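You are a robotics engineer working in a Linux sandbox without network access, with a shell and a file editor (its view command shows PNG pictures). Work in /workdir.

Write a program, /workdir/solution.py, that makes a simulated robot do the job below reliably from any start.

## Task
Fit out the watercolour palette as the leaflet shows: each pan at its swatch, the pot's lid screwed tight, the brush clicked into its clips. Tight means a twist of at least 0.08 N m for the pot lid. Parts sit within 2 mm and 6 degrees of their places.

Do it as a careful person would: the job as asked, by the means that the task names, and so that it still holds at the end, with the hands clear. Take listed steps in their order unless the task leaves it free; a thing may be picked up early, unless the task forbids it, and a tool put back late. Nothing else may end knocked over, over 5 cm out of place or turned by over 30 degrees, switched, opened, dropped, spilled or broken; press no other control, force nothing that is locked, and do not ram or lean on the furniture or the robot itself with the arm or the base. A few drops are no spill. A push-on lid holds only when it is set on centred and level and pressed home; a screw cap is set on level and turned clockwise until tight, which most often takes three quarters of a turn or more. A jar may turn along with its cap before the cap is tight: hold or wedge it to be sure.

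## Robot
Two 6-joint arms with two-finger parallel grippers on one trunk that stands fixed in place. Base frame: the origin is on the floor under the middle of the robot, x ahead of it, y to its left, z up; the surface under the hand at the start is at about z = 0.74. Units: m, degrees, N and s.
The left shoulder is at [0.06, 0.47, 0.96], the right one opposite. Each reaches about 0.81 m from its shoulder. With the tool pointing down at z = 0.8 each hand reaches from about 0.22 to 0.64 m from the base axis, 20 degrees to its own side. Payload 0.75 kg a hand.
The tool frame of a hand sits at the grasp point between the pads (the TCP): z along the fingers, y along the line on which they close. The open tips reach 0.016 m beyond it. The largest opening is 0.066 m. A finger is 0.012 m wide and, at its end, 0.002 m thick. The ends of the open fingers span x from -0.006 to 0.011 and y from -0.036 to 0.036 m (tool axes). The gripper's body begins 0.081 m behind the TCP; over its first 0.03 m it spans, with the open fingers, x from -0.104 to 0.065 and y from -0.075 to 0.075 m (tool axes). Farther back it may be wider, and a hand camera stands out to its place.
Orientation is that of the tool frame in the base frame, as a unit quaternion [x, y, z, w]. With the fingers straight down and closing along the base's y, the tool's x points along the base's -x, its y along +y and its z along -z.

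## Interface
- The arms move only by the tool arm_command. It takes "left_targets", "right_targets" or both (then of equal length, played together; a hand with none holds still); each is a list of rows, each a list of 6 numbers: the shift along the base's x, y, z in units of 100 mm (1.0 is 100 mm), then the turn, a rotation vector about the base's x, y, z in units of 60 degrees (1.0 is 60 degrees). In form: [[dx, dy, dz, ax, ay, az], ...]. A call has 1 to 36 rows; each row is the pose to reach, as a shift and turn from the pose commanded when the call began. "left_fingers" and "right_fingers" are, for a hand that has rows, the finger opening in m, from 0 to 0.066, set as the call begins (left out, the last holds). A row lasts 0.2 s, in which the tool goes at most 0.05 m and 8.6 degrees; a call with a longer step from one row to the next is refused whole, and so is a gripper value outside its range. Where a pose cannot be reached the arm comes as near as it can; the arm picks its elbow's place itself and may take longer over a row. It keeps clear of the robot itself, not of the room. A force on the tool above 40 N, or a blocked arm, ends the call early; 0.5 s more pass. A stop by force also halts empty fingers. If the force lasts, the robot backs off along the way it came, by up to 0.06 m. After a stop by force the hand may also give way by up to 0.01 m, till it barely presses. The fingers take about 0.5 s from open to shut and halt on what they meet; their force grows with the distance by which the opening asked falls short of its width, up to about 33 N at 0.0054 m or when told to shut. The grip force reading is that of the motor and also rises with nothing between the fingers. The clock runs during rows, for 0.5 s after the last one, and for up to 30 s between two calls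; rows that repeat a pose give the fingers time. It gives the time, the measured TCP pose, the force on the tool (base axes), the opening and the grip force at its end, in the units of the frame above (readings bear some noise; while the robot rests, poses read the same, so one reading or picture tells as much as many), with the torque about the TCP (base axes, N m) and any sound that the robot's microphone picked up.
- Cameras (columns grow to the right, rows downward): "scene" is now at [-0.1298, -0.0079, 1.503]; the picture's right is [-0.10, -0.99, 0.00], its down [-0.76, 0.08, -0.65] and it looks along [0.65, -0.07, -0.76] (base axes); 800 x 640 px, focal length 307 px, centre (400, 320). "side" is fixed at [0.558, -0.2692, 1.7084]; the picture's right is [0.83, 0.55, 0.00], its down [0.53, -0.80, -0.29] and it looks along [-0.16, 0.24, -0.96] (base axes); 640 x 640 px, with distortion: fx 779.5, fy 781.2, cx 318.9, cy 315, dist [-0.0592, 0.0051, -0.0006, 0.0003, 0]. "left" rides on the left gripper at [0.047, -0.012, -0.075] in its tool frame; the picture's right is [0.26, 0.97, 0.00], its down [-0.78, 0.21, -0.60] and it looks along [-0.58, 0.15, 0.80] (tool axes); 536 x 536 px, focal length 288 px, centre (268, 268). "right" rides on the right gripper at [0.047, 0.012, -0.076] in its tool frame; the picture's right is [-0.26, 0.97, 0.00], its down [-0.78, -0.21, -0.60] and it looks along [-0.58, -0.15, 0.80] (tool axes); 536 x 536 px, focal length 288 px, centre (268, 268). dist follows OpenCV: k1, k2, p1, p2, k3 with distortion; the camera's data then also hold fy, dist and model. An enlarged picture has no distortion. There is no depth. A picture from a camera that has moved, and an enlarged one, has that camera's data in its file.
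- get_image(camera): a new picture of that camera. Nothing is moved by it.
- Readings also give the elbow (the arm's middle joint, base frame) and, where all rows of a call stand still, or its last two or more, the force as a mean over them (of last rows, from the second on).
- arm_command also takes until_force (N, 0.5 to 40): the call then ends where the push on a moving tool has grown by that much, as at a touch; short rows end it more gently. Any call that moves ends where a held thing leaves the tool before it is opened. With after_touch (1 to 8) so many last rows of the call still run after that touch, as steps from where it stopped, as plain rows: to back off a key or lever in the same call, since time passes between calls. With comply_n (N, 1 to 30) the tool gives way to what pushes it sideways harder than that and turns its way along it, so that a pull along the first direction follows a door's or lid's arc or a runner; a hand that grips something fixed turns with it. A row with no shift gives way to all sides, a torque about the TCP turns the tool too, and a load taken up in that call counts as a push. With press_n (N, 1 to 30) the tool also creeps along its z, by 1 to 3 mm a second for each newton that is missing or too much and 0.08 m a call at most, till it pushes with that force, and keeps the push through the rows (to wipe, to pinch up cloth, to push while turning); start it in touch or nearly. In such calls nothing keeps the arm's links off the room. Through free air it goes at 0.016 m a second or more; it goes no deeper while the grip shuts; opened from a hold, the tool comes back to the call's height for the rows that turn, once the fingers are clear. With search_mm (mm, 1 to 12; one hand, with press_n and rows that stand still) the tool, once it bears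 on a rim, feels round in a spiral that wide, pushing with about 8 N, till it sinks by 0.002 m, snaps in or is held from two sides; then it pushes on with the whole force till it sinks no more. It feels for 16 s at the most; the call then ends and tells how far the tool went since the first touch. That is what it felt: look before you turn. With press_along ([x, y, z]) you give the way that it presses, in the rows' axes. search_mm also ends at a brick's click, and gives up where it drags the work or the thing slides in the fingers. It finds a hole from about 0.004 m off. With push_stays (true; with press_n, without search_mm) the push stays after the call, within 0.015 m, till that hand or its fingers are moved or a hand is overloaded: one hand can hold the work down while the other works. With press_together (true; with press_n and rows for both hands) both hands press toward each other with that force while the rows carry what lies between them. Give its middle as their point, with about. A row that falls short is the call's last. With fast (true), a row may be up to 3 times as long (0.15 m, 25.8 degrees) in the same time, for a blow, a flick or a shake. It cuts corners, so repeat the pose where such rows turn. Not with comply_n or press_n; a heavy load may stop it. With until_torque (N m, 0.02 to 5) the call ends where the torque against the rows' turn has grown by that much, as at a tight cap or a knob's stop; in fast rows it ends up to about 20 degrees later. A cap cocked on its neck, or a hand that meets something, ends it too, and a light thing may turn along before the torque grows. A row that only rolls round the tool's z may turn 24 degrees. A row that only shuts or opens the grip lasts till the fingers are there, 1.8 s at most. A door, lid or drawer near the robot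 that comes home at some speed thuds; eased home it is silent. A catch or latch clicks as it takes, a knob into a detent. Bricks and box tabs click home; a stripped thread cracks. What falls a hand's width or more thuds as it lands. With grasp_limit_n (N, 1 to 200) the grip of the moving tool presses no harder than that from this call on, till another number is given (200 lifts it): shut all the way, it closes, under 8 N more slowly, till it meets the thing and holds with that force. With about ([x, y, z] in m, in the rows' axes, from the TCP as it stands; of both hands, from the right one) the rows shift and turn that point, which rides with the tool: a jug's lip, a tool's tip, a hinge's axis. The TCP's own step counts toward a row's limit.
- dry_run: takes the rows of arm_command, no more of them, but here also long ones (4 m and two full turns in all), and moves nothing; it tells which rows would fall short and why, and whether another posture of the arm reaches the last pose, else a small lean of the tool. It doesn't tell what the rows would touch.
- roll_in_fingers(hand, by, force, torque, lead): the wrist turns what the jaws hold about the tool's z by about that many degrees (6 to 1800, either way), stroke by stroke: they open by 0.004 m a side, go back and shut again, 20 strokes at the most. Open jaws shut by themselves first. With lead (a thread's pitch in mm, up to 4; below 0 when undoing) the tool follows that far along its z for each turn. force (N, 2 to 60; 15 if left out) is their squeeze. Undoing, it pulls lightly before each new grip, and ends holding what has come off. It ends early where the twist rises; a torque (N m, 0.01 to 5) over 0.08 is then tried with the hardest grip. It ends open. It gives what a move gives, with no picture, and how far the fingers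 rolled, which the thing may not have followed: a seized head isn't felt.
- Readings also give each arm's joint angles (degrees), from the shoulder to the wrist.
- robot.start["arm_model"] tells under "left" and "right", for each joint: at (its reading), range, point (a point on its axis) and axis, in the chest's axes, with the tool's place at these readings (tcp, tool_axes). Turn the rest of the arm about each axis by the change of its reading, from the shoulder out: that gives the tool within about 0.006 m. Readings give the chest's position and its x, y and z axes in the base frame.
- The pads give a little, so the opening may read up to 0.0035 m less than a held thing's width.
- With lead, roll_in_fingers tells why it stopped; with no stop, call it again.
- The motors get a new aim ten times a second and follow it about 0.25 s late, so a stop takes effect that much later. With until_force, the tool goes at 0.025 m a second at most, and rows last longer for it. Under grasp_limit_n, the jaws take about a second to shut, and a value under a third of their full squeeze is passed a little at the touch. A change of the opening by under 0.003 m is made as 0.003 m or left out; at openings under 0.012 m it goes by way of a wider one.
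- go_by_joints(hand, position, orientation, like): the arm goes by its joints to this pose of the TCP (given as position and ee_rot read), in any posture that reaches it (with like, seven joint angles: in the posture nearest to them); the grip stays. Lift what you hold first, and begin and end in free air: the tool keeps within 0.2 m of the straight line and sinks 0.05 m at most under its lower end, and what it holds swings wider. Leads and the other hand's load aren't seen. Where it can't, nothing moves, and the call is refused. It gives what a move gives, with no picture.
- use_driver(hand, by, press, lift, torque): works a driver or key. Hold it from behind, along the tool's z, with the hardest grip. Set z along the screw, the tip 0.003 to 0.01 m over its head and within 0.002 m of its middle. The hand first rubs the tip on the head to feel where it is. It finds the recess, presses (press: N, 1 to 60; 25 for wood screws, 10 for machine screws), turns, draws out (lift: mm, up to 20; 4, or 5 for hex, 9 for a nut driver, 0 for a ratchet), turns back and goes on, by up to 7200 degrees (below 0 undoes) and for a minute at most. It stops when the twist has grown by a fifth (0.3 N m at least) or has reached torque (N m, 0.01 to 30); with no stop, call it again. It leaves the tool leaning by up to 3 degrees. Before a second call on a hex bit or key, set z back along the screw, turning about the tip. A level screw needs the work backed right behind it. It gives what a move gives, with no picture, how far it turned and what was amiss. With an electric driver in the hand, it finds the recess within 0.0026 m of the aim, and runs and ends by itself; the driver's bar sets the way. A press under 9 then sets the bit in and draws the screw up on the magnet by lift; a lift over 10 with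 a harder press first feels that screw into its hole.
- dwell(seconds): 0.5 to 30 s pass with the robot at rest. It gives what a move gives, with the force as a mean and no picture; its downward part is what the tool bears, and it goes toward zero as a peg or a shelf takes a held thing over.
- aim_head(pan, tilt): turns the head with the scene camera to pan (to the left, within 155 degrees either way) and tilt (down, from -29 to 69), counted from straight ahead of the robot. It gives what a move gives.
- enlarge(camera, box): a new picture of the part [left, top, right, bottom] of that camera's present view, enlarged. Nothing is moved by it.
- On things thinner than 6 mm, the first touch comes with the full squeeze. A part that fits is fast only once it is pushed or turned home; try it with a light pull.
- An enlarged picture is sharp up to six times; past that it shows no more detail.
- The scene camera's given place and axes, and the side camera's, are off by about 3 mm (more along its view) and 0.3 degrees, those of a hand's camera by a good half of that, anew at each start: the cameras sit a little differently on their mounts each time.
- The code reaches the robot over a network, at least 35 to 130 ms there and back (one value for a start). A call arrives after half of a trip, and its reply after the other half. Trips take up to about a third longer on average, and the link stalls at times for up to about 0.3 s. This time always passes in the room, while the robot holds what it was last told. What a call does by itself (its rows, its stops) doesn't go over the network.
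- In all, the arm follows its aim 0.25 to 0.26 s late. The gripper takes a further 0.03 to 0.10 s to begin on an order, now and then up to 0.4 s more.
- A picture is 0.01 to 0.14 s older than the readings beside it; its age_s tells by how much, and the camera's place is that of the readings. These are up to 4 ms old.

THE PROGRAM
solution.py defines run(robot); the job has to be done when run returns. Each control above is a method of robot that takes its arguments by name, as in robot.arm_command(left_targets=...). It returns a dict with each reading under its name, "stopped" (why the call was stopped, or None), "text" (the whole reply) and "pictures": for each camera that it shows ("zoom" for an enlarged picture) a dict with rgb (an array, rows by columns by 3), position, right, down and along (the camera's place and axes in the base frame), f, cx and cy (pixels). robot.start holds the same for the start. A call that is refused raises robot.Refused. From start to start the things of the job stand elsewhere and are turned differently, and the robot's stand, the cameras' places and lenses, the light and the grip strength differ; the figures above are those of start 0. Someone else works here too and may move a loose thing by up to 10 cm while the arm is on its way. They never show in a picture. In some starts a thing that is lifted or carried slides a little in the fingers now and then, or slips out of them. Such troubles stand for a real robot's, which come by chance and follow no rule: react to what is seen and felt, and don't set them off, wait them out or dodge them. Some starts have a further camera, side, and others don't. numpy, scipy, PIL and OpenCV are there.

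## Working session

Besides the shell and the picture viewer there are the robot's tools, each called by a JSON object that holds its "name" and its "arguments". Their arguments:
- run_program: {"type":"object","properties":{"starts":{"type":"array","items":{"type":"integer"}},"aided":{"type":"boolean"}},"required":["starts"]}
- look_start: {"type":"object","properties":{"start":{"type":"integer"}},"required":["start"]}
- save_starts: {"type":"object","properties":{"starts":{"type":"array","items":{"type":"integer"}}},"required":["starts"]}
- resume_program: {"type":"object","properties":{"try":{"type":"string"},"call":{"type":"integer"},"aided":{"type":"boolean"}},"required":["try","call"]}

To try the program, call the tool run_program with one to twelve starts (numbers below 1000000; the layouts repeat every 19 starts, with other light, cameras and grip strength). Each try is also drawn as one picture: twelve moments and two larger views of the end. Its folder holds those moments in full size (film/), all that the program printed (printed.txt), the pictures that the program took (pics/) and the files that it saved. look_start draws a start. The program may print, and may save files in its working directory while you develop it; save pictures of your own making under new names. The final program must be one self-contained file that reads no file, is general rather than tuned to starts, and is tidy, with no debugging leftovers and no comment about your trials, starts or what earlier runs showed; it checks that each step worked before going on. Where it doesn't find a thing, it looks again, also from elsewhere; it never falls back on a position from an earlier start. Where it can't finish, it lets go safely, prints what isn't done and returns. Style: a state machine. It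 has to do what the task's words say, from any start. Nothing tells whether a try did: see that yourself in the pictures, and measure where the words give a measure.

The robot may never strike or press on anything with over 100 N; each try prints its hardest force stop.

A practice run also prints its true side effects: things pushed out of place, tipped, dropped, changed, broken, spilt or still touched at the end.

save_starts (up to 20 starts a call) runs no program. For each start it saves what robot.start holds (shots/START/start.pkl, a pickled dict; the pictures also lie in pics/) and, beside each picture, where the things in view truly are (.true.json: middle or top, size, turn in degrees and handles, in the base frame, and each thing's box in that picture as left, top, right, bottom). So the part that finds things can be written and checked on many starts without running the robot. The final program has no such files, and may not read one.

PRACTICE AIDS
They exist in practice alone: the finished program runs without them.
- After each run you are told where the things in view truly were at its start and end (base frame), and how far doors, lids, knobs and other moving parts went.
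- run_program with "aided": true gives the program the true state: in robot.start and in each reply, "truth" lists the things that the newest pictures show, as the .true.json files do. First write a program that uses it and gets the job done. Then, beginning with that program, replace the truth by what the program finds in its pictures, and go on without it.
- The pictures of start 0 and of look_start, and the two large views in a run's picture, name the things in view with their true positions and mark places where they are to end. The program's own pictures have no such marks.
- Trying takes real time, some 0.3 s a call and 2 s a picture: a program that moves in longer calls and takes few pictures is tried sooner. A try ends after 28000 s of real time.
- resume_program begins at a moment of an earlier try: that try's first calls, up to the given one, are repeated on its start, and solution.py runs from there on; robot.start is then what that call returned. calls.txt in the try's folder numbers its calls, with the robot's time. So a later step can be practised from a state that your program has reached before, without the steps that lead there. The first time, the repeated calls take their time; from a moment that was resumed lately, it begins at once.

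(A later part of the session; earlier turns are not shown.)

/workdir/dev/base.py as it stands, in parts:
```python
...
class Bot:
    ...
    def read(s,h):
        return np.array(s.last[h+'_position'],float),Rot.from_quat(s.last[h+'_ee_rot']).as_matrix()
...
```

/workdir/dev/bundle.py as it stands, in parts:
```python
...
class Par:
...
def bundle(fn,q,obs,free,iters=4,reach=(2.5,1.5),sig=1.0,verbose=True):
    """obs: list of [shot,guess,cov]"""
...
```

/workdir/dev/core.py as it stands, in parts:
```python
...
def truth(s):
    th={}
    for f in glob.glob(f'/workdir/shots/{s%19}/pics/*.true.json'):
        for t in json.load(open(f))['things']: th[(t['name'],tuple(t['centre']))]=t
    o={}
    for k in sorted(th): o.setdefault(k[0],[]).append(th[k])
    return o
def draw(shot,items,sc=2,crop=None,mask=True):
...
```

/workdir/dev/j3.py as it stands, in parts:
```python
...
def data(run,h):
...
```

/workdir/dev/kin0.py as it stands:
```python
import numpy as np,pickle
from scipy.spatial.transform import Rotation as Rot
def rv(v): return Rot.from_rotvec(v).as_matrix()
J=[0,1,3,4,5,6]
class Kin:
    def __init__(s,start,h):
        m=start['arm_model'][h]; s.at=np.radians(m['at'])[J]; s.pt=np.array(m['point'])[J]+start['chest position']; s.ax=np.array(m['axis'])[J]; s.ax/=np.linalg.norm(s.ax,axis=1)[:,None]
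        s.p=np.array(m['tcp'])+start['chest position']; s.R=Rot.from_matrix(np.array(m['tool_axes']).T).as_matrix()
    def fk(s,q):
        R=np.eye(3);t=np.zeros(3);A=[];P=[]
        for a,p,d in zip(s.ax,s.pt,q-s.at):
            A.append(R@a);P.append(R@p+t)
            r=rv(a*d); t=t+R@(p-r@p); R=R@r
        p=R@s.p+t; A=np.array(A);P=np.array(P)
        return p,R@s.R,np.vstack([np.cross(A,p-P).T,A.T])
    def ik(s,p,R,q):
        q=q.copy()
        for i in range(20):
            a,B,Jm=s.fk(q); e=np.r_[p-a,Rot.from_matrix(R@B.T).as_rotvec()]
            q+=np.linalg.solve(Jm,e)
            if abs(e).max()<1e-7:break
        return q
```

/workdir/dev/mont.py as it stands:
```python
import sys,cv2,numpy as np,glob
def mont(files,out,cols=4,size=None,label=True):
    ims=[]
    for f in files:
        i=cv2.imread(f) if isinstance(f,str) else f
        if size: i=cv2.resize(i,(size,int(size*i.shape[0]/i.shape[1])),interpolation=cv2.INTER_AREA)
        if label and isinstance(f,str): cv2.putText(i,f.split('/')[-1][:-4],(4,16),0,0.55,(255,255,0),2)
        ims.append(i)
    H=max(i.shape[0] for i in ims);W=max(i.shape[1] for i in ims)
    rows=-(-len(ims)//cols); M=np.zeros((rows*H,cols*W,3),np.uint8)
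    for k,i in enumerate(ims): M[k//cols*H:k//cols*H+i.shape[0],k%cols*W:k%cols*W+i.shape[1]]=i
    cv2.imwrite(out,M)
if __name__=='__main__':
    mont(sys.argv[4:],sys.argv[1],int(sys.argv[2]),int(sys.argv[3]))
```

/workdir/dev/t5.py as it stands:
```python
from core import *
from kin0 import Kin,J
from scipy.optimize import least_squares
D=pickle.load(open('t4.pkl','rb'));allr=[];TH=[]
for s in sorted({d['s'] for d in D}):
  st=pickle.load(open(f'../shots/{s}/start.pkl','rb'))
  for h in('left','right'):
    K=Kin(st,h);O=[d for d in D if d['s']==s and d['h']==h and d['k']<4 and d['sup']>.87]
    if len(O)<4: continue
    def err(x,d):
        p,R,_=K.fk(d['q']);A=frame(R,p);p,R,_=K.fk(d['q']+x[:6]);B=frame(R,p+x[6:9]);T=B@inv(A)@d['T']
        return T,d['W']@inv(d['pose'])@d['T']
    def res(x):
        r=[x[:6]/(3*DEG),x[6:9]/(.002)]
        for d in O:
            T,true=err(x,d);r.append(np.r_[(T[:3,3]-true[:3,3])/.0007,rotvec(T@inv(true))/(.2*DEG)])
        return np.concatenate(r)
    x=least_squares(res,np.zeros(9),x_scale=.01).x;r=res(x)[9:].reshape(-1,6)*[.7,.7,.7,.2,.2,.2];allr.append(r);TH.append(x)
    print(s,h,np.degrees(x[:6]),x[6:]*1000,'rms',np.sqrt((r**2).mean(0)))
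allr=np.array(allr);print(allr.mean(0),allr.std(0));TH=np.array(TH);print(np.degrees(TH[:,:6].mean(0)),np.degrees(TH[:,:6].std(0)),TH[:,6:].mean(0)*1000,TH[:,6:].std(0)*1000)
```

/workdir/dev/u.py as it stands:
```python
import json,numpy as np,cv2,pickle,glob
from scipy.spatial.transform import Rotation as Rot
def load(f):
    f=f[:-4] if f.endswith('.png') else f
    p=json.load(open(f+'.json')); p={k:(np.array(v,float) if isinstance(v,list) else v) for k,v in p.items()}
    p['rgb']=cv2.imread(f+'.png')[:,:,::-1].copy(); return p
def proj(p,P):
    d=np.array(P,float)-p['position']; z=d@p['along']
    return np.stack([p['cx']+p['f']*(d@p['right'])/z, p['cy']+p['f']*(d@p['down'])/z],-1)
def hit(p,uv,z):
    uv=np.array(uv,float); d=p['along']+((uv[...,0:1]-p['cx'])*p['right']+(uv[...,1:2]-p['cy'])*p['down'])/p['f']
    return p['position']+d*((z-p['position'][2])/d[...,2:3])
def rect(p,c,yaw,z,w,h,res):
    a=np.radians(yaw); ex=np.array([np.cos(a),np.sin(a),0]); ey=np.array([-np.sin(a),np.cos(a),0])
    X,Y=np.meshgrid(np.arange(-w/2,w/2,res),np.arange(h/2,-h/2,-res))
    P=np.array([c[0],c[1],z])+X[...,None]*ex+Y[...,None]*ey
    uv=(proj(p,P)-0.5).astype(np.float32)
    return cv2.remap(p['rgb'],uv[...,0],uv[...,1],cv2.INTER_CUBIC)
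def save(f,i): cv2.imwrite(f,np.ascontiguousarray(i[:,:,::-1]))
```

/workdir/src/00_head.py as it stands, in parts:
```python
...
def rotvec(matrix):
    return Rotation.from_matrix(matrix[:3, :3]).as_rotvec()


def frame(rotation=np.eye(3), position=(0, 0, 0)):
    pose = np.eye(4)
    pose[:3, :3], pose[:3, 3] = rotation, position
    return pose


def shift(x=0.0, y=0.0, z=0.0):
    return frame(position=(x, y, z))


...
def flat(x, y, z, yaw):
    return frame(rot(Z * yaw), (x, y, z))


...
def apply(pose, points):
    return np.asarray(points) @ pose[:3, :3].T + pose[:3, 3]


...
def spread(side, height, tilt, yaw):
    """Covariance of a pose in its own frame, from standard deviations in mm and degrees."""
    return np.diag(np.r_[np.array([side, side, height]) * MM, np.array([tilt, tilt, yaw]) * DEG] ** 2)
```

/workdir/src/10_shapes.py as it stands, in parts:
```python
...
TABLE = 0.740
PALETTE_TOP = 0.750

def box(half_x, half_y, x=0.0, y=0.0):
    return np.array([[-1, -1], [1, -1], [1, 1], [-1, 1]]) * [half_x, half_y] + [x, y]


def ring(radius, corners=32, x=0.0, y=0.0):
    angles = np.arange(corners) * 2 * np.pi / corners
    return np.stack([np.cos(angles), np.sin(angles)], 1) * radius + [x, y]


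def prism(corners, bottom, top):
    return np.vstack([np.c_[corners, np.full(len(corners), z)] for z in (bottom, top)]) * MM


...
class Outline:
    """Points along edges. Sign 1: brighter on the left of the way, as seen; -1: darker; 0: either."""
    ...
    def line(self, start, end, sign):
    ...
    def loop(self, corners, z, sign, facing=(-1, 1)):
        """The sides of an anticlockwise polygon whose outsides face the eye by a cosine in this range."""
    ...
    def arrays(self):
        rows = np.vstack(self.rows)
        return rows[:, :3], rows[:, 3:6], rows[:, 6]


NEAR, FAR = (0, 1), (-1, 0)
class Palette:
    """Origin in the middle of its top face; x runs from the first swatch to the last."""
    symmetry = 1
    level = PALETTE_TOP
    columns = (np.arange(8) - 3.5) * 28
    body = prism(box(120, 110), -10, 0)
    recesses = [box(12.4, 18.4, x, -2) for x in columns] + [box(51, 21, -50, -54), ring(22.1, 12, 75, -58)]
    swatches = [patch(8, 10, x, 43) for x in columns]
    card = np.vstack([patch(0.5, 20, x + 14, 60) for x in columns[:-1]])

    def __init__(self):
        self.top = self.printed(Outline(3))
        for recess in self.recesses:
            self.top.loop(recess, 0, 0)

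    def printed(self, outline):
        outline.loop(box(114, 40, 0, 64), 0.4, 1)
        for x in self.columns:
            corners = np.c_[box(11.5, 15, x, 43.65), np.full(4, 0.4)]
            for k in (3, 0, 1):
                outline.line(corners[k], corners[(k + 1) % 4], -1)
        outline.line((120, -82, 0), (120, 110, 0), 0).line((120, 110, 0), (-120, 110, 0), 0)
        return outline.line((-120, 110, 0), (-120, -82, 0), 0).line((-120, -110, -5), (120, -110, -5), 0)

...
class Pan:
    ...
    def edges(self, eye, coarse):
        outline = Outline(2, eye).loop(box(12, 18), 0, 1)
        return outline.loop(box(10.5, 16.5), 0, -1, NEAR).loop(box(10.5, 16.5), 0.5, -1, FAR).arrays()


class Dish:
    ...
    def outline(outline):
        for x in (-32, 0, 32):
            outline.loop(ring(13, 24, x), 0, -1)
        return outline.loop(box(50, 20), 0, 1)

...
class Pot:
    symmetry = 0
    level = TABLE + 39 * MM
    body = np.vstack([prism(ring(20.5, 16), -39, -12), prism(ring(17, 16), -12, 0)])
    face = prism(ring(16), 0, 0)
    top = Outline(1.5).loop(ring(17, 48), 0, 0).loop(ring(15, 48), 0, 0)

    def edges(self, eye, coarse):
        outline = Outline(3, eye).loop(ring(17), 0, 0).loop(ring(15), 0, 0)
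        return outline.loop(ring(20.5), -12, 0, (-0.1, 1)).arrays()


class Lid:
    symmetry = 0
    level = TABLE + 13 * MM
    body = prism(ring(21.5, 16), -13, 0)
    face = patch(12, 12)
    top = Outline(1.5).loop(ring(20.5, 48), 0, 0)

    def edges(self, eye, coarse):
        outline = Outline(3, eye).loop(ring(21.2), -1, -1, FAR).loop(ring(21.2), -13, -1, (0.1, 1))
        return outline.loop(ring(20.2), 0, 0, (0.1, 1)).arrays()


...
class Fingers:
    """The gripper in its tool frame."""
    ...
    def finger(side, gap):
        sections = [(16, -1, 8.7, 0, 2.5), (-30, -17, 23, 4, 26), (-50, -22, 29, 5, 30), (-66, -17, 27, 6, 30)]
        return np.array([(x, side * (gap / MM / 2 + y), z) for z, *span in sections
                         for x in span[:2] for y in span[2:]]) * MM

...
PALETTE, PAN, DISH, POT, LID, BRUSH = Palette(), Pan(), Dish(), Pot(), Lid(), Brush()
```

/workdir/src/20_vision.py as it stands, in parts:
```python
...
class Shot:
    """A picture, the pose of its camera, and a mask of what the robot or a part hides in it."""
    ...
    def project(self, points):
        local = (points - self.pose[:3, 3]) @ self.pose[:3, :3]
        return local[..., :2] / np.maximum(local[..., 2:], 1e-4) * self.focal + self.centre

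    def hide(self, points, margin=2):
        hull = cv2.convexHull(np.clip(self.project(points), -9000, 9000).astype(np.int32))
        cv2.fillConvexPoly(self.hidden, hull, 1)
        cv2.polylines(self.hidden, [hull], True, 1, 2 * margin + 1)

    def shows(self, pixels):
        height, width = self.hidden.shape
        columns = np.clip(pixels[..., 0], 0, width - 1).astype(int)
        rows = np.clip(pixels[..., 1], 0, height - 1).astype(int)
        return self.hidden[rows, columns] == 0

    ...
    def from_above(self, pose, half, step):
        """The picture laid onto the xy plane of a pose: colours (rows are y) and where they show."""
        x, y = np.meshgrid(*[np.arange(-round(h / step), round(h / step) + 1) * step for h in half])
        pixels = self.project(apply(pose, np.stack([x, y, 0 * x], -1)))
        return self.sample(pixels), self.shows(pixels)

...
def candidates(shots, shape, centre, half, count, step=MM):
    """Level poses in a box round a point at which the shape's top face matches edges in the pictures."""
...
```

```bash
cd /workdir/dev
python3 - <<'EOF'
s=open('../src/10_shapes.py').read()
s=s.replace('PALETTE_TOP = 0.750','PALETTE_TOP = 0.754').replace('prism(box(120, 110), -10, 0)','prism(box(120, 110), -14, 0)').replace('box(114, 40, 0, 64)','box(114.1, 40.1, 0, 63.95)').replace('box(11.5, 15, x, 43.65)','box(11.35, 15, x, 43.75)').replace('ring(22.1, 12','ring(22.2, 12').replace('.line((-120, -110, -5), (120, -110, -5), 0)','.line((-120, -109.6, -5.3), (120, -109.6, -5.3), 0)')
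open('../src/10_shapes.py','w').write(s)
EOF
python3 t4.py > /tmp/t4.txt; python3 t5.py | tail -9
cat > t7.py <<'EOF'
from bundle import *
from kin0 import Kin,J
from scipy.optimize import least_squares
D=pickle.load(open('t4.pkl','rb'));V=[]
for s in sorted({d['s'] for d in D}):
  st=pickle.load(open(f'../shots/{s}/start.pkl','rb'))
  for h in('left','right'):
    K=Kin(st,h);O=[d for d in D if d['s']==s and d['h']==h and d['k']<4 and d['sup']>.87]
    def model(x,d):
        p,R,_=K.fk(d['q']);A=frame(R,p);p,R,_=K.fk(d['q']+x[:6]);return frame(R,p+x[6:9])@inv(A)@d['T']
    def res(x):
        r=[x[:6]/(3*DEG),x[6:9]/(.002)]
        for d in O:
            T,true=model(x,d),d['W']@inv(d['pose'])@d['T'];r.append(np.r_[(T[:3,3]-true[:3,3])/.0007,rotvec(T@inv(true))/(.2*DEG)])
        return np.concatenate(r)
    x=least_squares(res,np.zeros(9),x_scale=.01).x
    for d in D:
        if d['s']==s and d['h']==h: V.append({**d,'true':model(x,d)})
pickle.dump(V,open('t7.pkl','wb'))
EOF
python3 t7.py
cat > t8.py <<'EOF'
from bundle import *
V=pickle.load(open('t7.pkl','rb'))
def shot(d):
    sh=Shot(load(d['file']),d['true']@d['mount'])
    for sd in(-1,1): sh.hide(apply(d['true'],Fingers.finger(sd,.066)))
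    return sh
def collect(name,shape,maxd):
    obs=[]
    for d in V:
        for t in truth(d['s'])[name]:
            g=flat(*t['centre'][:2],shape.level,t['yaw']*DEG);c=d['true']@d['mount']
            if norm(g[:3,3]-c[:3,3])>maxd or (d['s']==8 and name=='water pot'): continue
            sh=shot(d)
            if sh.shows(sh.project(apply(g,shape.body))).mean()<.8: continue
            C=candidates([sh],shape,g[:3,3],(.04,.04),1) if shape in(POT,LID) else [g]
            obs.append([sh,C[0],spread(3,.8,.25,2)])
    print(name,len(obs));return obs
w=sys.argv[1]
if w=='pan':
    q=dict(w=12,l=18,pw=10.5,pl=16.5,pz=.5,h=13.5)
    def fn(q,eye): return Outline(2,eye).loop(box(q['w'],q['l']),0,1).loop(box(q['pw'],q['pl']),0,-1,NEAR).loop(box(q['pw'],q['pl']),q['pz'],-1,FAR).loop(box(q['w'],q['l']),-q['h'],0,(.3,1)).arrays()
    obs=collect('paint pan',PAN,.19);free=list(q)
if w=='dish':
    q=dict(w=20,l=50,r=13,p=32)
    def fn(q,eye):
        o=Outline(3,eye)
        for x in(-1,0,1):o.loop(ring(q['r'],24,x*q['p']),0,-1)
        return o.loop(box(q['l'],q['w']),0,1).arrays()
    obs=collect('mixing dish',DISH,.22);free=list(q)
if w=='pot':
    q=dict(ro=17.5,ri=15.5,rb=20.5,zs=12,zn=9.5,zb=39)
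    def fn(q,eye): return Outline(3,eye).loop(ring(q['ro']),0,0).loop(ring(q['ri']),0,0).loop(ring(q['rb']),-q['zs'],0,(.1,1)).loop(ring(q['ro']),-q['zn'],0,(.2,1)).loop(ring(q['rb']),-q['zb'],0,(.2,1)).arrays()
    obs=collect('water pot',POT,.2);free=list(q)
if w=='lid':
    q=dict(rf=21.2,zf=1.5,rb=21.2,zb=13,rt=20.2)
    def fn(q,eye): return Outline(3,eye).loop(ring(q['rf']),-q['zf'],-1,FAR).loop(ring(q['rb']),-q['zb'],-1,(.1,1)).loop(ring(q['rt']),0,0,(.1,1)).arrays()
    obs=collect('pot lid',LID,.2);free=list(q)
P=bundle(fn,q,obs,free,6)
print('dz',np.array([p[2,3]-o[1][2,3] for p,o in zip(P,obs)])*1000)
mont([draw(o[0],[(Par(fn,q),T)],4 if w!='dish' else 2,240,False) for o,T in list(zip(obs,P))[:8]],f'../v/{w}.png',8,240)
EOF
for w in pan dish pot lid; do python3 t8.py $w | tail -3; done; python3 mont.py ../v/a.png 1 1920 ../v/{pan,dish,pot,lid}.png
```

```text
16 right [ 1.05  0.11 -0.3  -3.44  0.84 -1.5 ] [ 2.13  2.76 -1.09] rms [0.48 0.37 0.46 0.08 0.08 0.04]
[[ 0.59  0.05 -0.01 -0.09 -0.02 -0.03]
 [ 0.04  0.01 -0.25 -0.02  0.01  0.02]
 [ 0.24  0.13 -0.33  0.02  0.02  0.01]
 [-0.78 -0.28  0.57  0.15  0.04  0.03]] [[0.75 0.95 0.6  0.24 0.14 0.1 ]
 [0.34 0.56 0.72 0.16 0.1  0.05]
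 [0.67 0.61 0.62 0.16 0.18 0.08]
 [0.64 0.85 1.54 0.44 0.26 0.07]]
[ 0.4   0.01 -0.04 -1.12 -0.39 -0.6 ] [0.86 0.43 0.53 2.55 1.91 2.42] [-0.67  0.81  0.15] [3.88 1.9  0.75]
5 support 0.99 min 0.92 res 0.12
{'w': (11.84, 0.03), 'l': (17.84, 0.04), 'pw': (10.44, 0.03), 'pl': (16.47, 0.04), 'pz': (0.48, 0.06), 'h': (12.28, 0.11)}
dz [ 0.3  -0.1   0.27 -0.12  0.15 -0.69 -0.87 -1.03 -0.37  0.67  0.32  0.46  0.14  0.29 -0.38 -0.4   0.58 -0.14  1.28  0.61 -0.7  -0.36]
5 support 1.00 min 0.99 res 0.10
{'w': (20.25, 0.05), 'l': (50.49, 0.11), 'r': (13.56, 0.04), 'p': (32.24, 0.07)}
dz [-1.51  0.13  0.77  1.99 -1.2   0.78 -2.    2.39 -1.36]
5 support 0.89 min 0.80 res 0.18
{'ro': (17.77, 0.04), 'ri': (15.52, 0.04), 'rb': (20.82, 0.07), 'zs': (11.1, 0.2), 'zn': (9.63, 0.12), 'zb': (38.4, 0.34)}
dz [-1.02 -0.01  0.14  0.18  0.39  0.95 -0.34 -0.61  1.06 -0.97]
5 support 0.98 min 0.93 res 0.16
{'rf': (21.62, 0.09), 'zf': (0.62, 0.41), 'rb': (21.58, 0.13), 'zb': (12.55, 0.62), 'rt': (20.73, 0.15)}
dz [-0.78  0.69  0.47  0.05 -0.25  0.46 -0.67 -0.3   0.83 -0.54]
```

View /workdir/v/a.png

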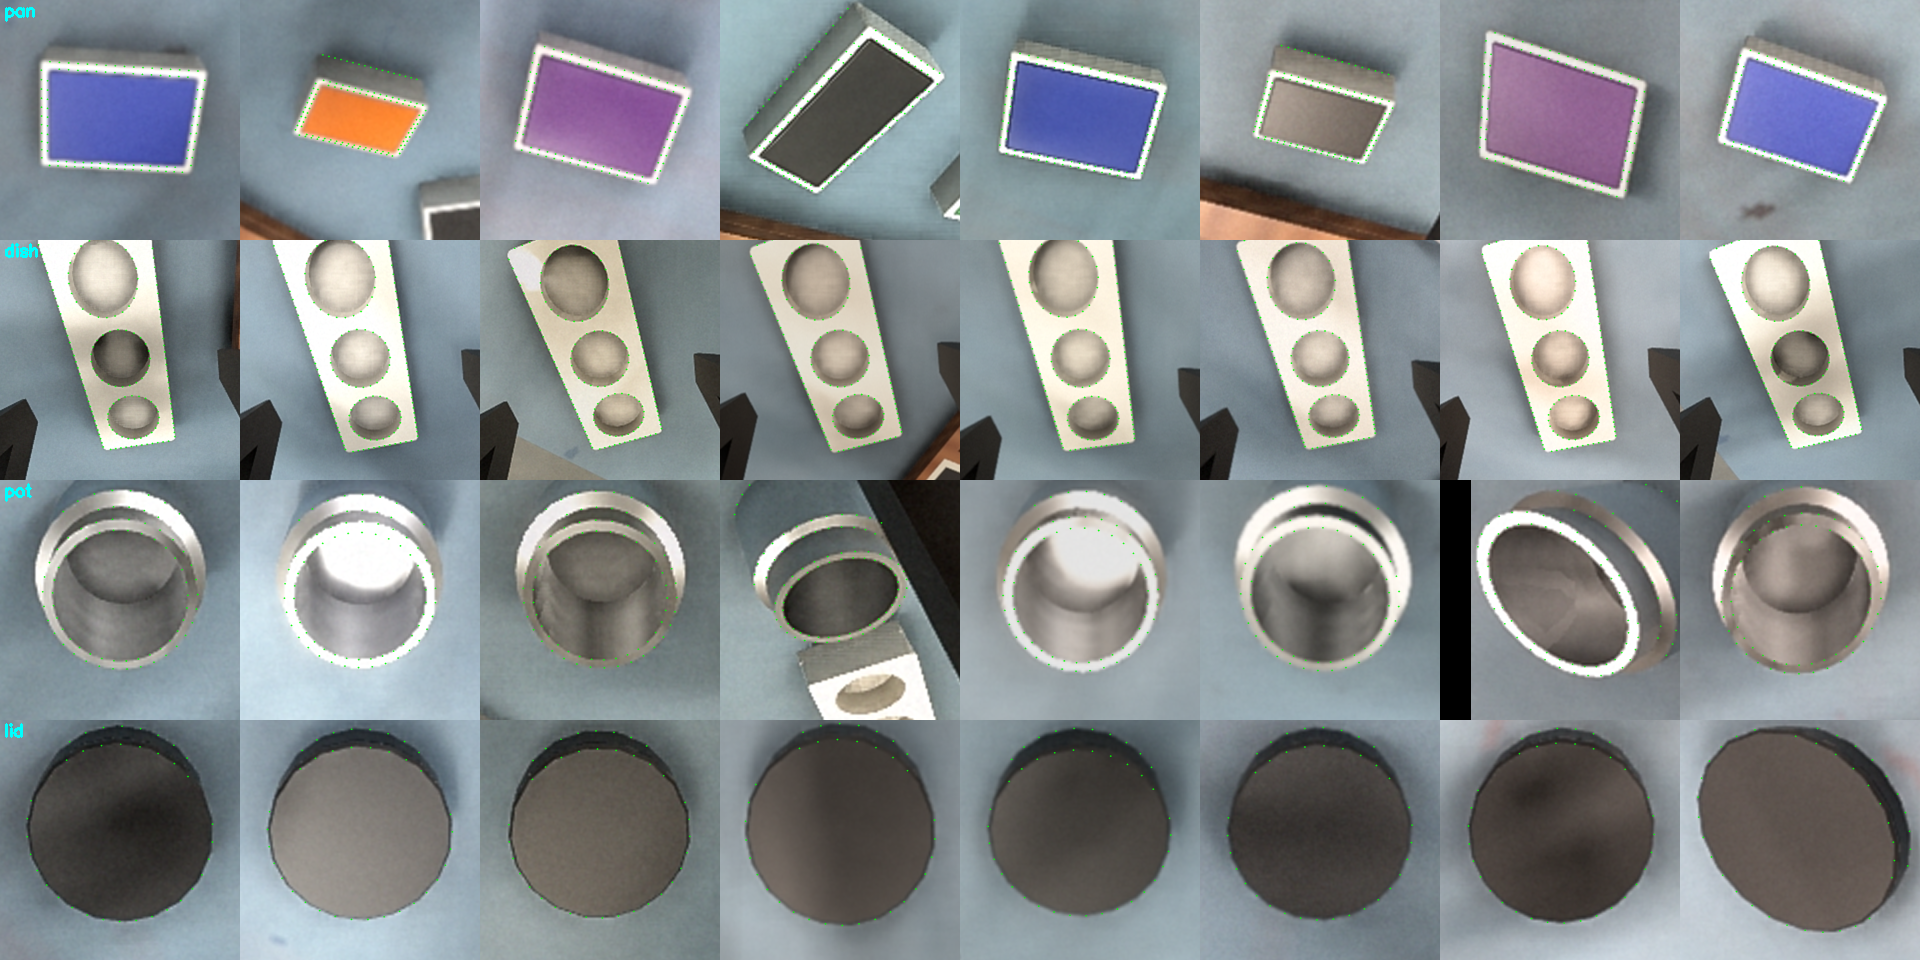

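```bash
cd /workdir/dev
python3 - <<'EOF'
s=open('../src/10_shapes.py').read()
s=s.replace('''outline = Outline(2, eye).loop(box(12, 18), 0, 1)
        return outline.loop(box(10.5, 16.5), 0, -1, NEAR).loop(box(10.5, 16.5), 0.5, -1, FAR).arrays()''','''outline, paint = Outline(2, eye).loop(box(11.86, 17.86), 0, 1), box(10.45, 16.47)
        return outline.loop(paint, 0, -1, NEAR).loop(paint, 0.5, -1, FAR).arrays()''')
s=s.replace('ring(13, 24, x)','ring(13.45, 24, x)')
s=s.replace('''prism(ring(20.5, 16), -39, -12), prism(ring(17, 16), -12, 0)''','''prism(ring(20.6, 16), -39, -11), prism(ring(17.6, 16), -11, 0)''').replace('prism(ring(16), 0, 0)','prism(ring(16.5), 0, 0)').replace('loop(ring(17, 48), 0, 0).loop(ring(15, 48), 0, 0)','loop(ring(17.6, 48), 0, 0).loop(ring(15.4, 48), 0, 0)')
s=s.replace('''loop(ring(17), 0, 0).loop(ring(15), 0, 0)
        return outline.loop(ring(20.5), -12, 0, (-0.1, 1)).arrays()''','''loop(ring(17.6), 0, 0).loop(ring(15.4), 0, 0)
        return outline.loop(ring(20.6), -11, 0, (0.05, 1)).loop(ring(17.6), -9.5, 0, (0.2, 1)).arrays()''')
s=s.replace('''loop(ring(21.2), -1, -1, FAR).loop(ring(21.2), -13, -1, (0.1, 1))
        return outline.loop(ring(20.2), 0, 0, (0.1, 1))''','''loop(ring(21.4), -0.7, -1, FAR).loop(ring(21.4), -12.6, -1, (0.1, 1))
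        return outline.loop(ring(20.5), 0, 1, (0.1, 1))''').replace('Outline(1.5).loop(ring(20.5, 48), 0, 0)','Outline(1.5).loop(ring(21, 48), 0, 0)')
open('../src/10_shapes.py','w').write(s)
EOF
cat > t9.py <<'EOF'
from core import *
V=pickle.load(open('t7.pkl','rb'));ims=[]
S=[Shot(load('../runs/005_start4/pics/006_zoom.png')),Shot(load('../runs/005_start3/pics/006_zoom.png'))]
for s,h,k in[(4,'right',0),(1,'left',0),(4,'right',7),(16,'right',7),(3,'left',0)]:
    d=[d for d in V if (d['s'],d['h'],d['k'])==(s,h,k)][0];S.append(Shot(load(d['file']),d['true']@d['mount']))
S.append(Shot(load('../shots/0/pics/000_side.png')))
for sh in S:
    y=np.clip(sh.pose[1,3],-.3,.1) if sh.pose[2,3]<1.2 else .1 if sh.pose[0,3]<0 else -.3
    i,_=sh.from_above(shift(.15,y,.74),(.15,.04),.0005);i=(255*(i/255)**.6).astype(np.uint8)[:,:,::-1].copy()
    for x in range(0,301,10): cv2.line(i,(x*2,0),(x*2,14 if x%50==0 else 6),(0,255,255))
    cv2.putText(i,str(sh.pose[:3,3].round(3).tolist()),(5,150),0,.5,(0,255,255));ims.append(i)
mont(ims,'../v/a.png',2)
EOF
python3 t9.py; python3 mont.py ../v/b.png 3 600 ../runs/002_start0/pics/00{3,4,5,6}_zoom.png ../runs/005_start4/pics/005_scene.png ../runs/005_start4/pics/000_side.png
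```

```text
(no output)
```

View /workdir/v/a.png

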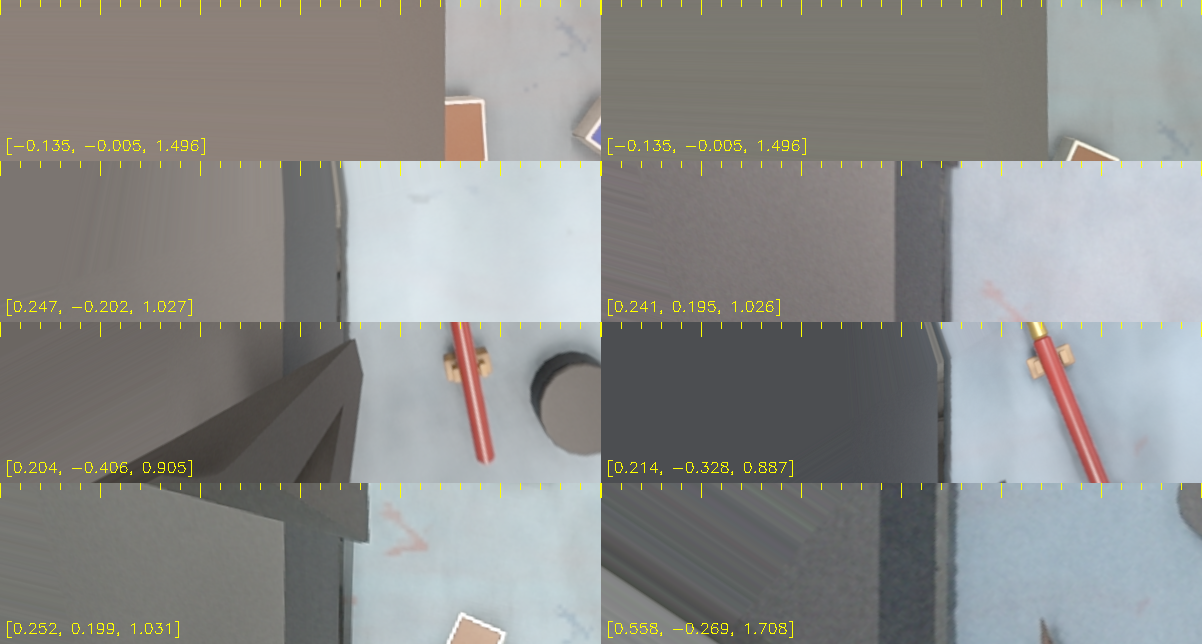

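View /workdir/v/b.png

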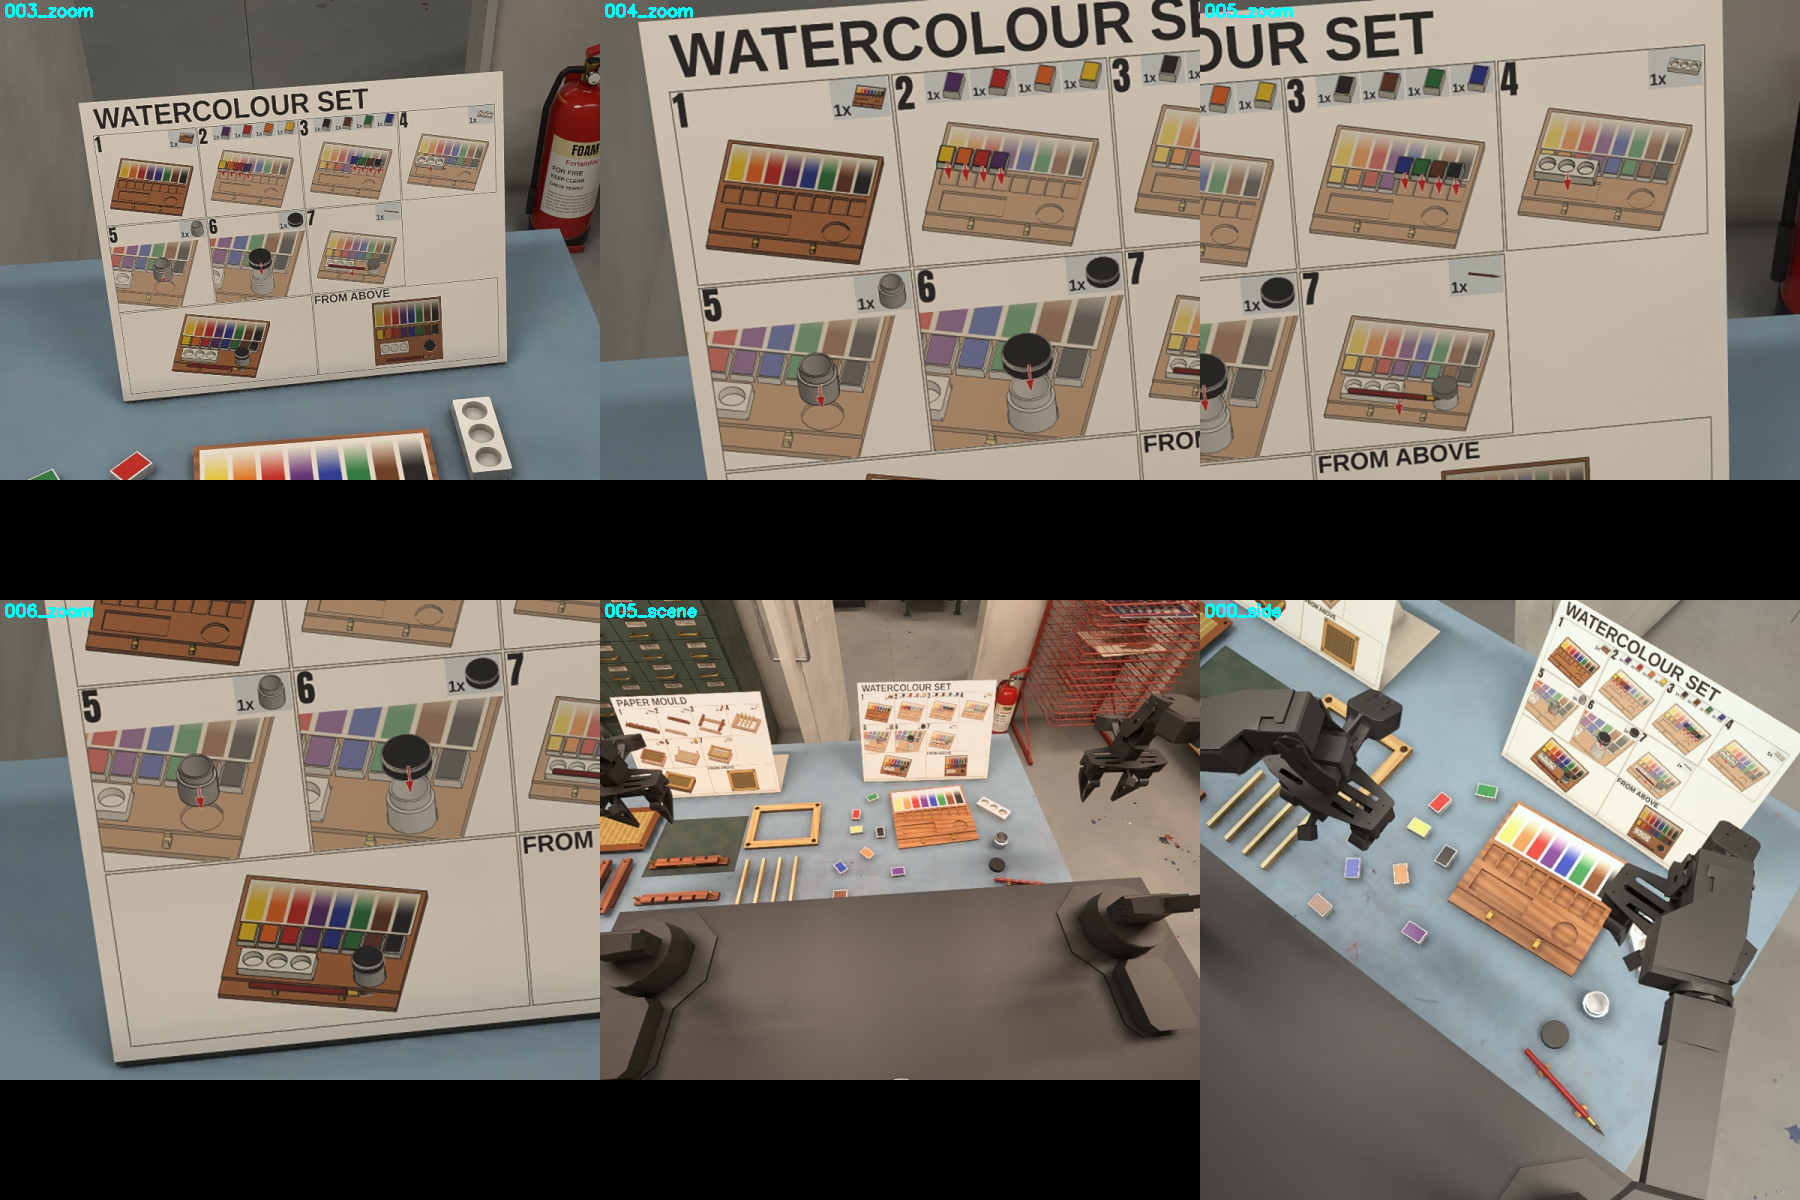

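```bash
cd /workdir/dev
cat > t10.py <<'EOF'
from core import *
i=cv2.imread('../runs/002_start0/pics/007_zoom.png')
src=np.float32([[331.5,372],[528,353],[535,531],[342,551]]);dst=np.float32([[-120,110],[120,110],[120,-110],[-120,-110]])*[6,-6]+[780,700]
o=cv2.warpPerspective(i,cv2.getPerspectiveTransform(src,dst.astype(np.float32)),(1560,1400),flags=cv2.INTER_CUBIC);o=(255*(o/255.)**.7).astype(np.uint8)[1100:]
for x in range(-120,121,5): cv2.line(o,(780+6*x,110),(780+6*x,135 if x%20==0 else 120),(0,255,255))
ims=[o]
sh=Shot(load('../runs/002_start0/pics/012_zoom.png'))
for sh,W in[(sh,flat(.239,-.191,.7525,-101*DEG))]+[(Shot(load(f'../runs/{r}/pics/007_zoom.png')),flat(*truth(s)['travel brush'][0]['centre'][:2],.7525,truth(s)['travel brush'][0]['yaw']*DEG)) for r,s in[('005_start1',1),('005_start7',7)]]:
    a,_=sh.from_above(W,(.13,.02),MM/6);a=(255*(a/255.)**.7).astype(np.uint8)[:,:1560,::-1].copy()
    for x in range(-120,121,5): cv2.line(a,(780+6*x,10),(780+6*x,35 if x%20==0 else 20),(0,255,255))
    ims.append(a)
cv2.imwrite('../v/a.png',np.vstack(ims))
EOF
python3 t10.py
```

```text
(no output)
```

View /workdir/v/a.png

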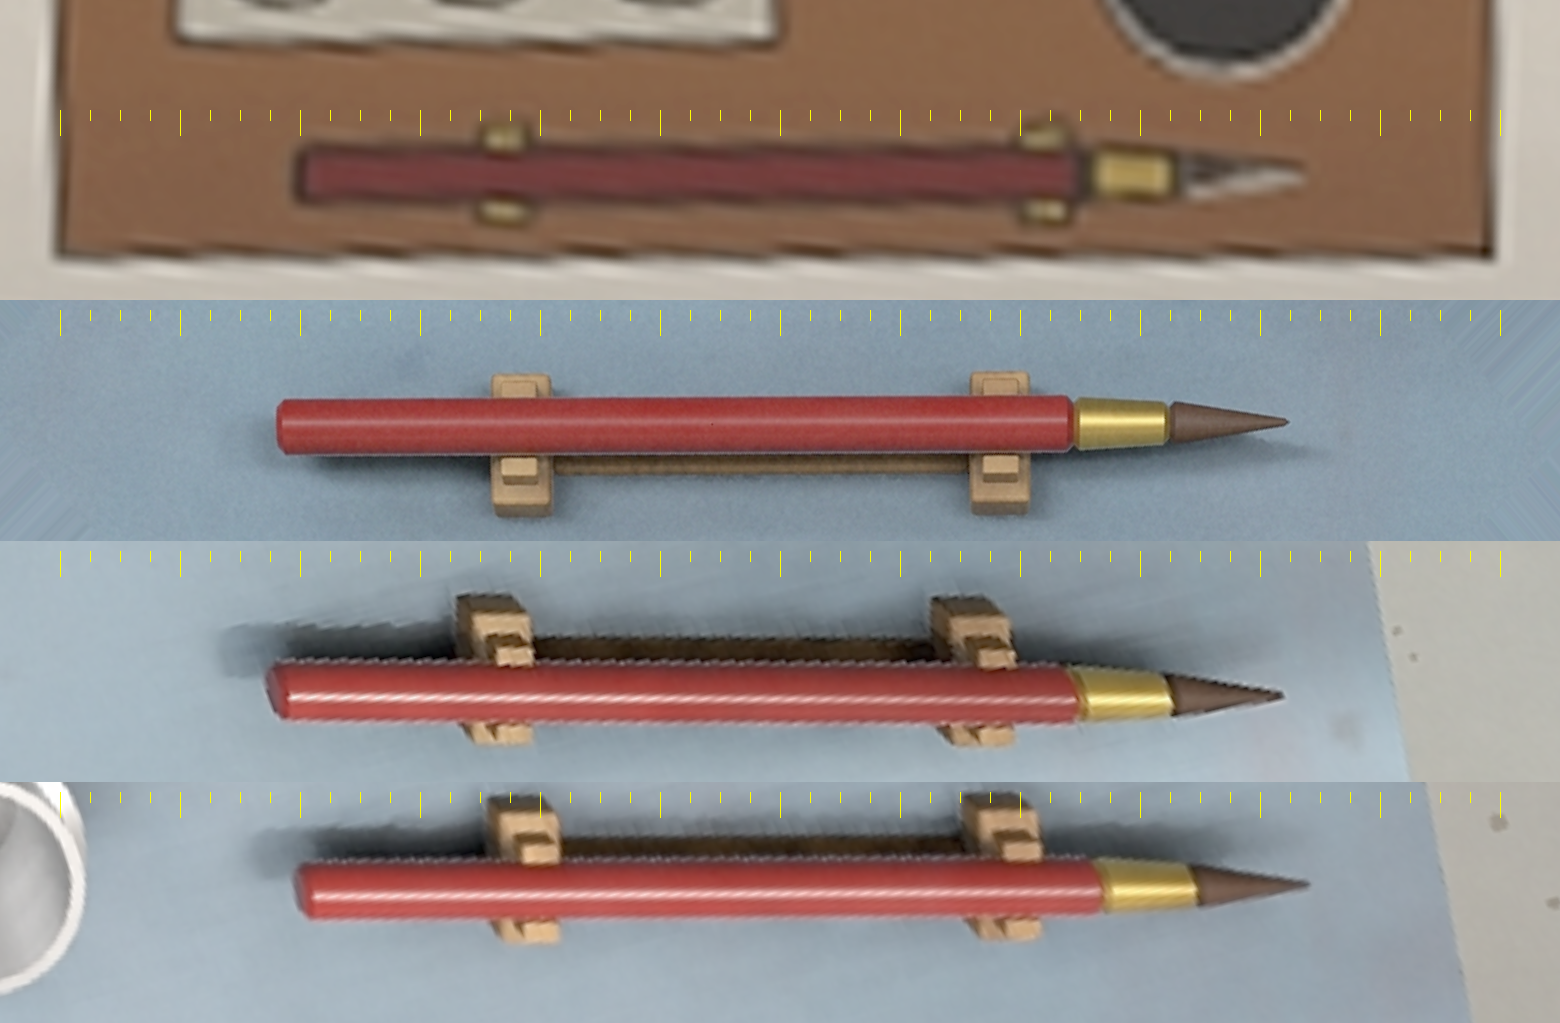

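```bash
cd /workdir/dev
cat > t11.py <<'EOF'
from core import *
from scipy.optimize import least_squares
A,B,OFF,L=np.hypot(.3,.06),.3,np.arctan2(.06,.3),.1997
def fk(q,S):
    R=Rotation.from_euler('ZY',[q[0],q[1]+q[2]]).as_matrix();u=Rotation.from_euler('ZY',[q[0],q[1]+OFF]).as_matrix()[:,2]
    T=R@Rotation.from_euler('ZYZ',q[3:]).as_matrix();return frame(T,S+A*u+B*R[:,2]+L*T[:,2])
def ik(T,S):
    w=T[:3,3]-L*T[:3,2]-S;d=norm(w);az=np.arctan2(w[1],w[0]);pol=np.arccos(w[2]/d)
    u=pol-np.arccos(np.clip((A*A+d*d-B*B)/(2*A*d),-1,1));f=pol+np.arccos(np.clip((B*B+d*d-A*A)/(2*B*d),-1,1))
    R=Rotation.from_euler('ZY',[az,f]).as_matrix();return np.r_[az,u-OFF,f-u+OFF,Rotation.from_matrix(R.T@T[:3,:3]).as_euler('ZYZ')]
def rd(r,h): return frame(Rotation.from_quat(r[h+'_ee_rot']).as_matrix(),r[h+'_position'])
DOWN=np.diag([-1.,1,-1]);data=[];errs=[]
for r in sorted(glob.glob('../runs/00[456]_*')):
    s=int(r.split('start')[1]);st=pickle.load(open(f'../shots/{s}/start.pkl','rb'));Lg=pickle.load(open(r+'/log.pkl','rb'))
    for h,sg in(('left',-1),('right',1)):
        S=np.array([.06,-.47*sg,.96]);T0=rd(st,h);seq=[]
        for e in Lg:
            if e['name']=='arm_command' and h+'_targets' in e['args']:
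                if e['res']['stopped'] or 'short' in e['res']['text'] or e['res'][h+'_joint angles'][5]<10: print(r,h,e['n'],e['res']['stopped'],e['res']['text'][:200]);break
                p,R=e['cmd'][h];q=ik(rd(e['res'],h),S);seq.append((frame(R@T0[:3,:3].T@DOWN,p),q))
                errs.append(np.degrees(q)-np.array(e['res'][h+'_joint angles'])[[0,1,3,4,5,6]]*[sg,1,1,sg,1,sg])
        data.append((S,ik(T0,S),seq,T0))
print(np.mean(errs,0),np.std(errs,0))
def feats(q,S):
    T=fk(q,S);az=np.array([np.cos(q[0]),np.sin(q[0]),0]);up=np.sin(q[1]+OFF);fo=np.sin(q[1]+q[2]);to=T[:3,2]@az;side=T[:3,2]@np.cross(Z,az)
    return up,fo,to,side*fo,np.cross(T[:3,2],-Z)@(Rotation.from_euler('ZYZ',[q[0],q[1]+q[2],q[3]]).as_matrix()[:,1])
F=[[feats(q,S) for T,q in seq] for S,q0,seq,T0 in data]
def res(x,show=False):
    c,w,off=x[:8],x[8:14],x[14:].reshape(-1,3);out=[];dirs=[]
    for k,(S,q0,seq,T0) in enumerate(data):
        pq=q0
        for (T,q),(up,fo,to,sd,wp) in zip(seq,F[k]):
            e=np.degrees(ik(shift(*off[k]*MM)@T,S)-q);sag=np.array([0,c[0]*up+c[1]*fo+c[2]*to,c[3]*fo+c[4]*to,c[5]*sd,c[6]*wp,0]);dq=np.degrees(q-pq);pq=q
            out.append((e-sag-w*np.sign(dq))*(abs(dq)>1.5));dirs.append(dq)
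    out=np.array(out)
    if show: return out,np.array(dirs)
    return np.r_[out.ravel(),c[7]]
if __name__=='__main__':
    x=least_squares(res,np.r_[np.zeros(14),np.tile([0,0,6.],len(data))],loss='soft_l1',f_scale=.2,max_nfev=8).x
    print('sag',x[:8],'w',x[8:14]);print(x[14:].reshape(-1,3).T);o,d=res(x,True);print([round(o[abs(d[:,j])>1.5,j].std(),2) for j in range(6)])
    print('start slack',np.array([np.degrees(ik(frame(DOWN,T0[:3,3]+o*MM),S)-q0) for (S,q0,seq,T0),o in zip(data,x[14:].reshape(-1,3))]).T)
EOF
python3 t11.py
```

```text
../runs/005_start4 right 43 None time: 54.9
left_position: [0.2988, 0.4704, 1.0059]
left_ee_rot: [0.0, 1.0, -0.01, -0.004]
left_wrist_force: [1.6, -0.3, -1.0]
left_ft_torque: [-0.02, -0.01, 0.0]
left_finger_gap: 0.066
left_grip_force
../runs/006_start0 left 2 None time: 7.3
left_position: [0.299, -0.0002, 1.0482]
left_ee_rot: [0.66, 0.284, -0.282, 0.636]
left_wrist_force: [-4.3, 4.0, 0.1]
left_mean force: [-4.53, 4.39, 0.45]
left_ft_torque: [0.13, 0.06, 0.19]
l
[-0.   -0.09  0.12  0.   -0.07  0.02] [0.05 0.04 0.06 0.07 0.07 0.1 ]
sag [-1.14 -0.32  0.16 -0.26 -0.51  0.15 -0.28  0.  ] w [ 0.13  0.69  0.44 -0.02  0.27  0.17]
[[ 0.21  0.02  0.63  0.05 -0.25  0.22  0.14 -0.21  0.4   0.18  0.38 -0.68  0.17 -0.34 -0.22 -0.38  0.43  0.89  0.    0.79]
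 [ 0.07  0.04 -0.34 -0.02  0.52 -0.1   0.15  0.19 -0.01  0.02 -0.28 -0.85  0.01 -0.03  0.49 -0.18 -0.29  0.43 -0.   -0.41]
 [ 6.12  6.16  6.65  5.44  6.44  4.9   6.47  5.58  6.2   5.79  6.75  5.35  6.65  4.72  6.3   5.17  6.41  6.42  6.    6.36]]
[np.float64(0.22), np.float64(0.29), np.float64(0.36), np.float64(0.24), np.float64(0.37), np.float64(0.36)]
start slack [[ 0.05  0.02  0.04  0.02  0.02 -0.14  0.    0.   -0.   -0.04  0.02  0.02  0.01 -0.    0.03 -0.06 -0.02  0.01  0.02 -0.09]
 [-0.79 -0.74 -0.88 -0.49 -1.09 -0.64 -0.61 -0.5  -0.68 -0.74 -0.78 -0.71 -0.84 -0.65 -0.95 -0.56 -0.78 -0.67 -0.8  -0.69]
 [-0.03 -0.12  0.28 -0.5   0.65 -0.26 -0.27 -0.44 -0.18 -0.1  -0.02 -0.16  0.18 -0.2   0.36 -0.37 -0.03 -0.29  0.01 -0.23]
 [-0.05 -0.04  0.02 -0.05 -0.05  0.19  0.06  0.07  0.1   0.05 -0.   -0.13  0.02  0.05 -0.07  0.1   0.07 -0.07 -0.05 -0.04]
 [-0.17 -0.03 -0.43  0.18 -0.69  0.15 -0.02  0.13  0.06  0.03 -0.19 -0.   -0.33  0.28 -0.53  0.26 -0.08  0.03 -0.2   0.03]
 [-0.18  0.25 -0.3   0.14 -0.34 -0.07 -0.22  0.12 -0.36  0.18 -0.21  0.23 -0.34  0.22 -0.21  0.05 -0.15  0.14 -0.2   0.14]]
```

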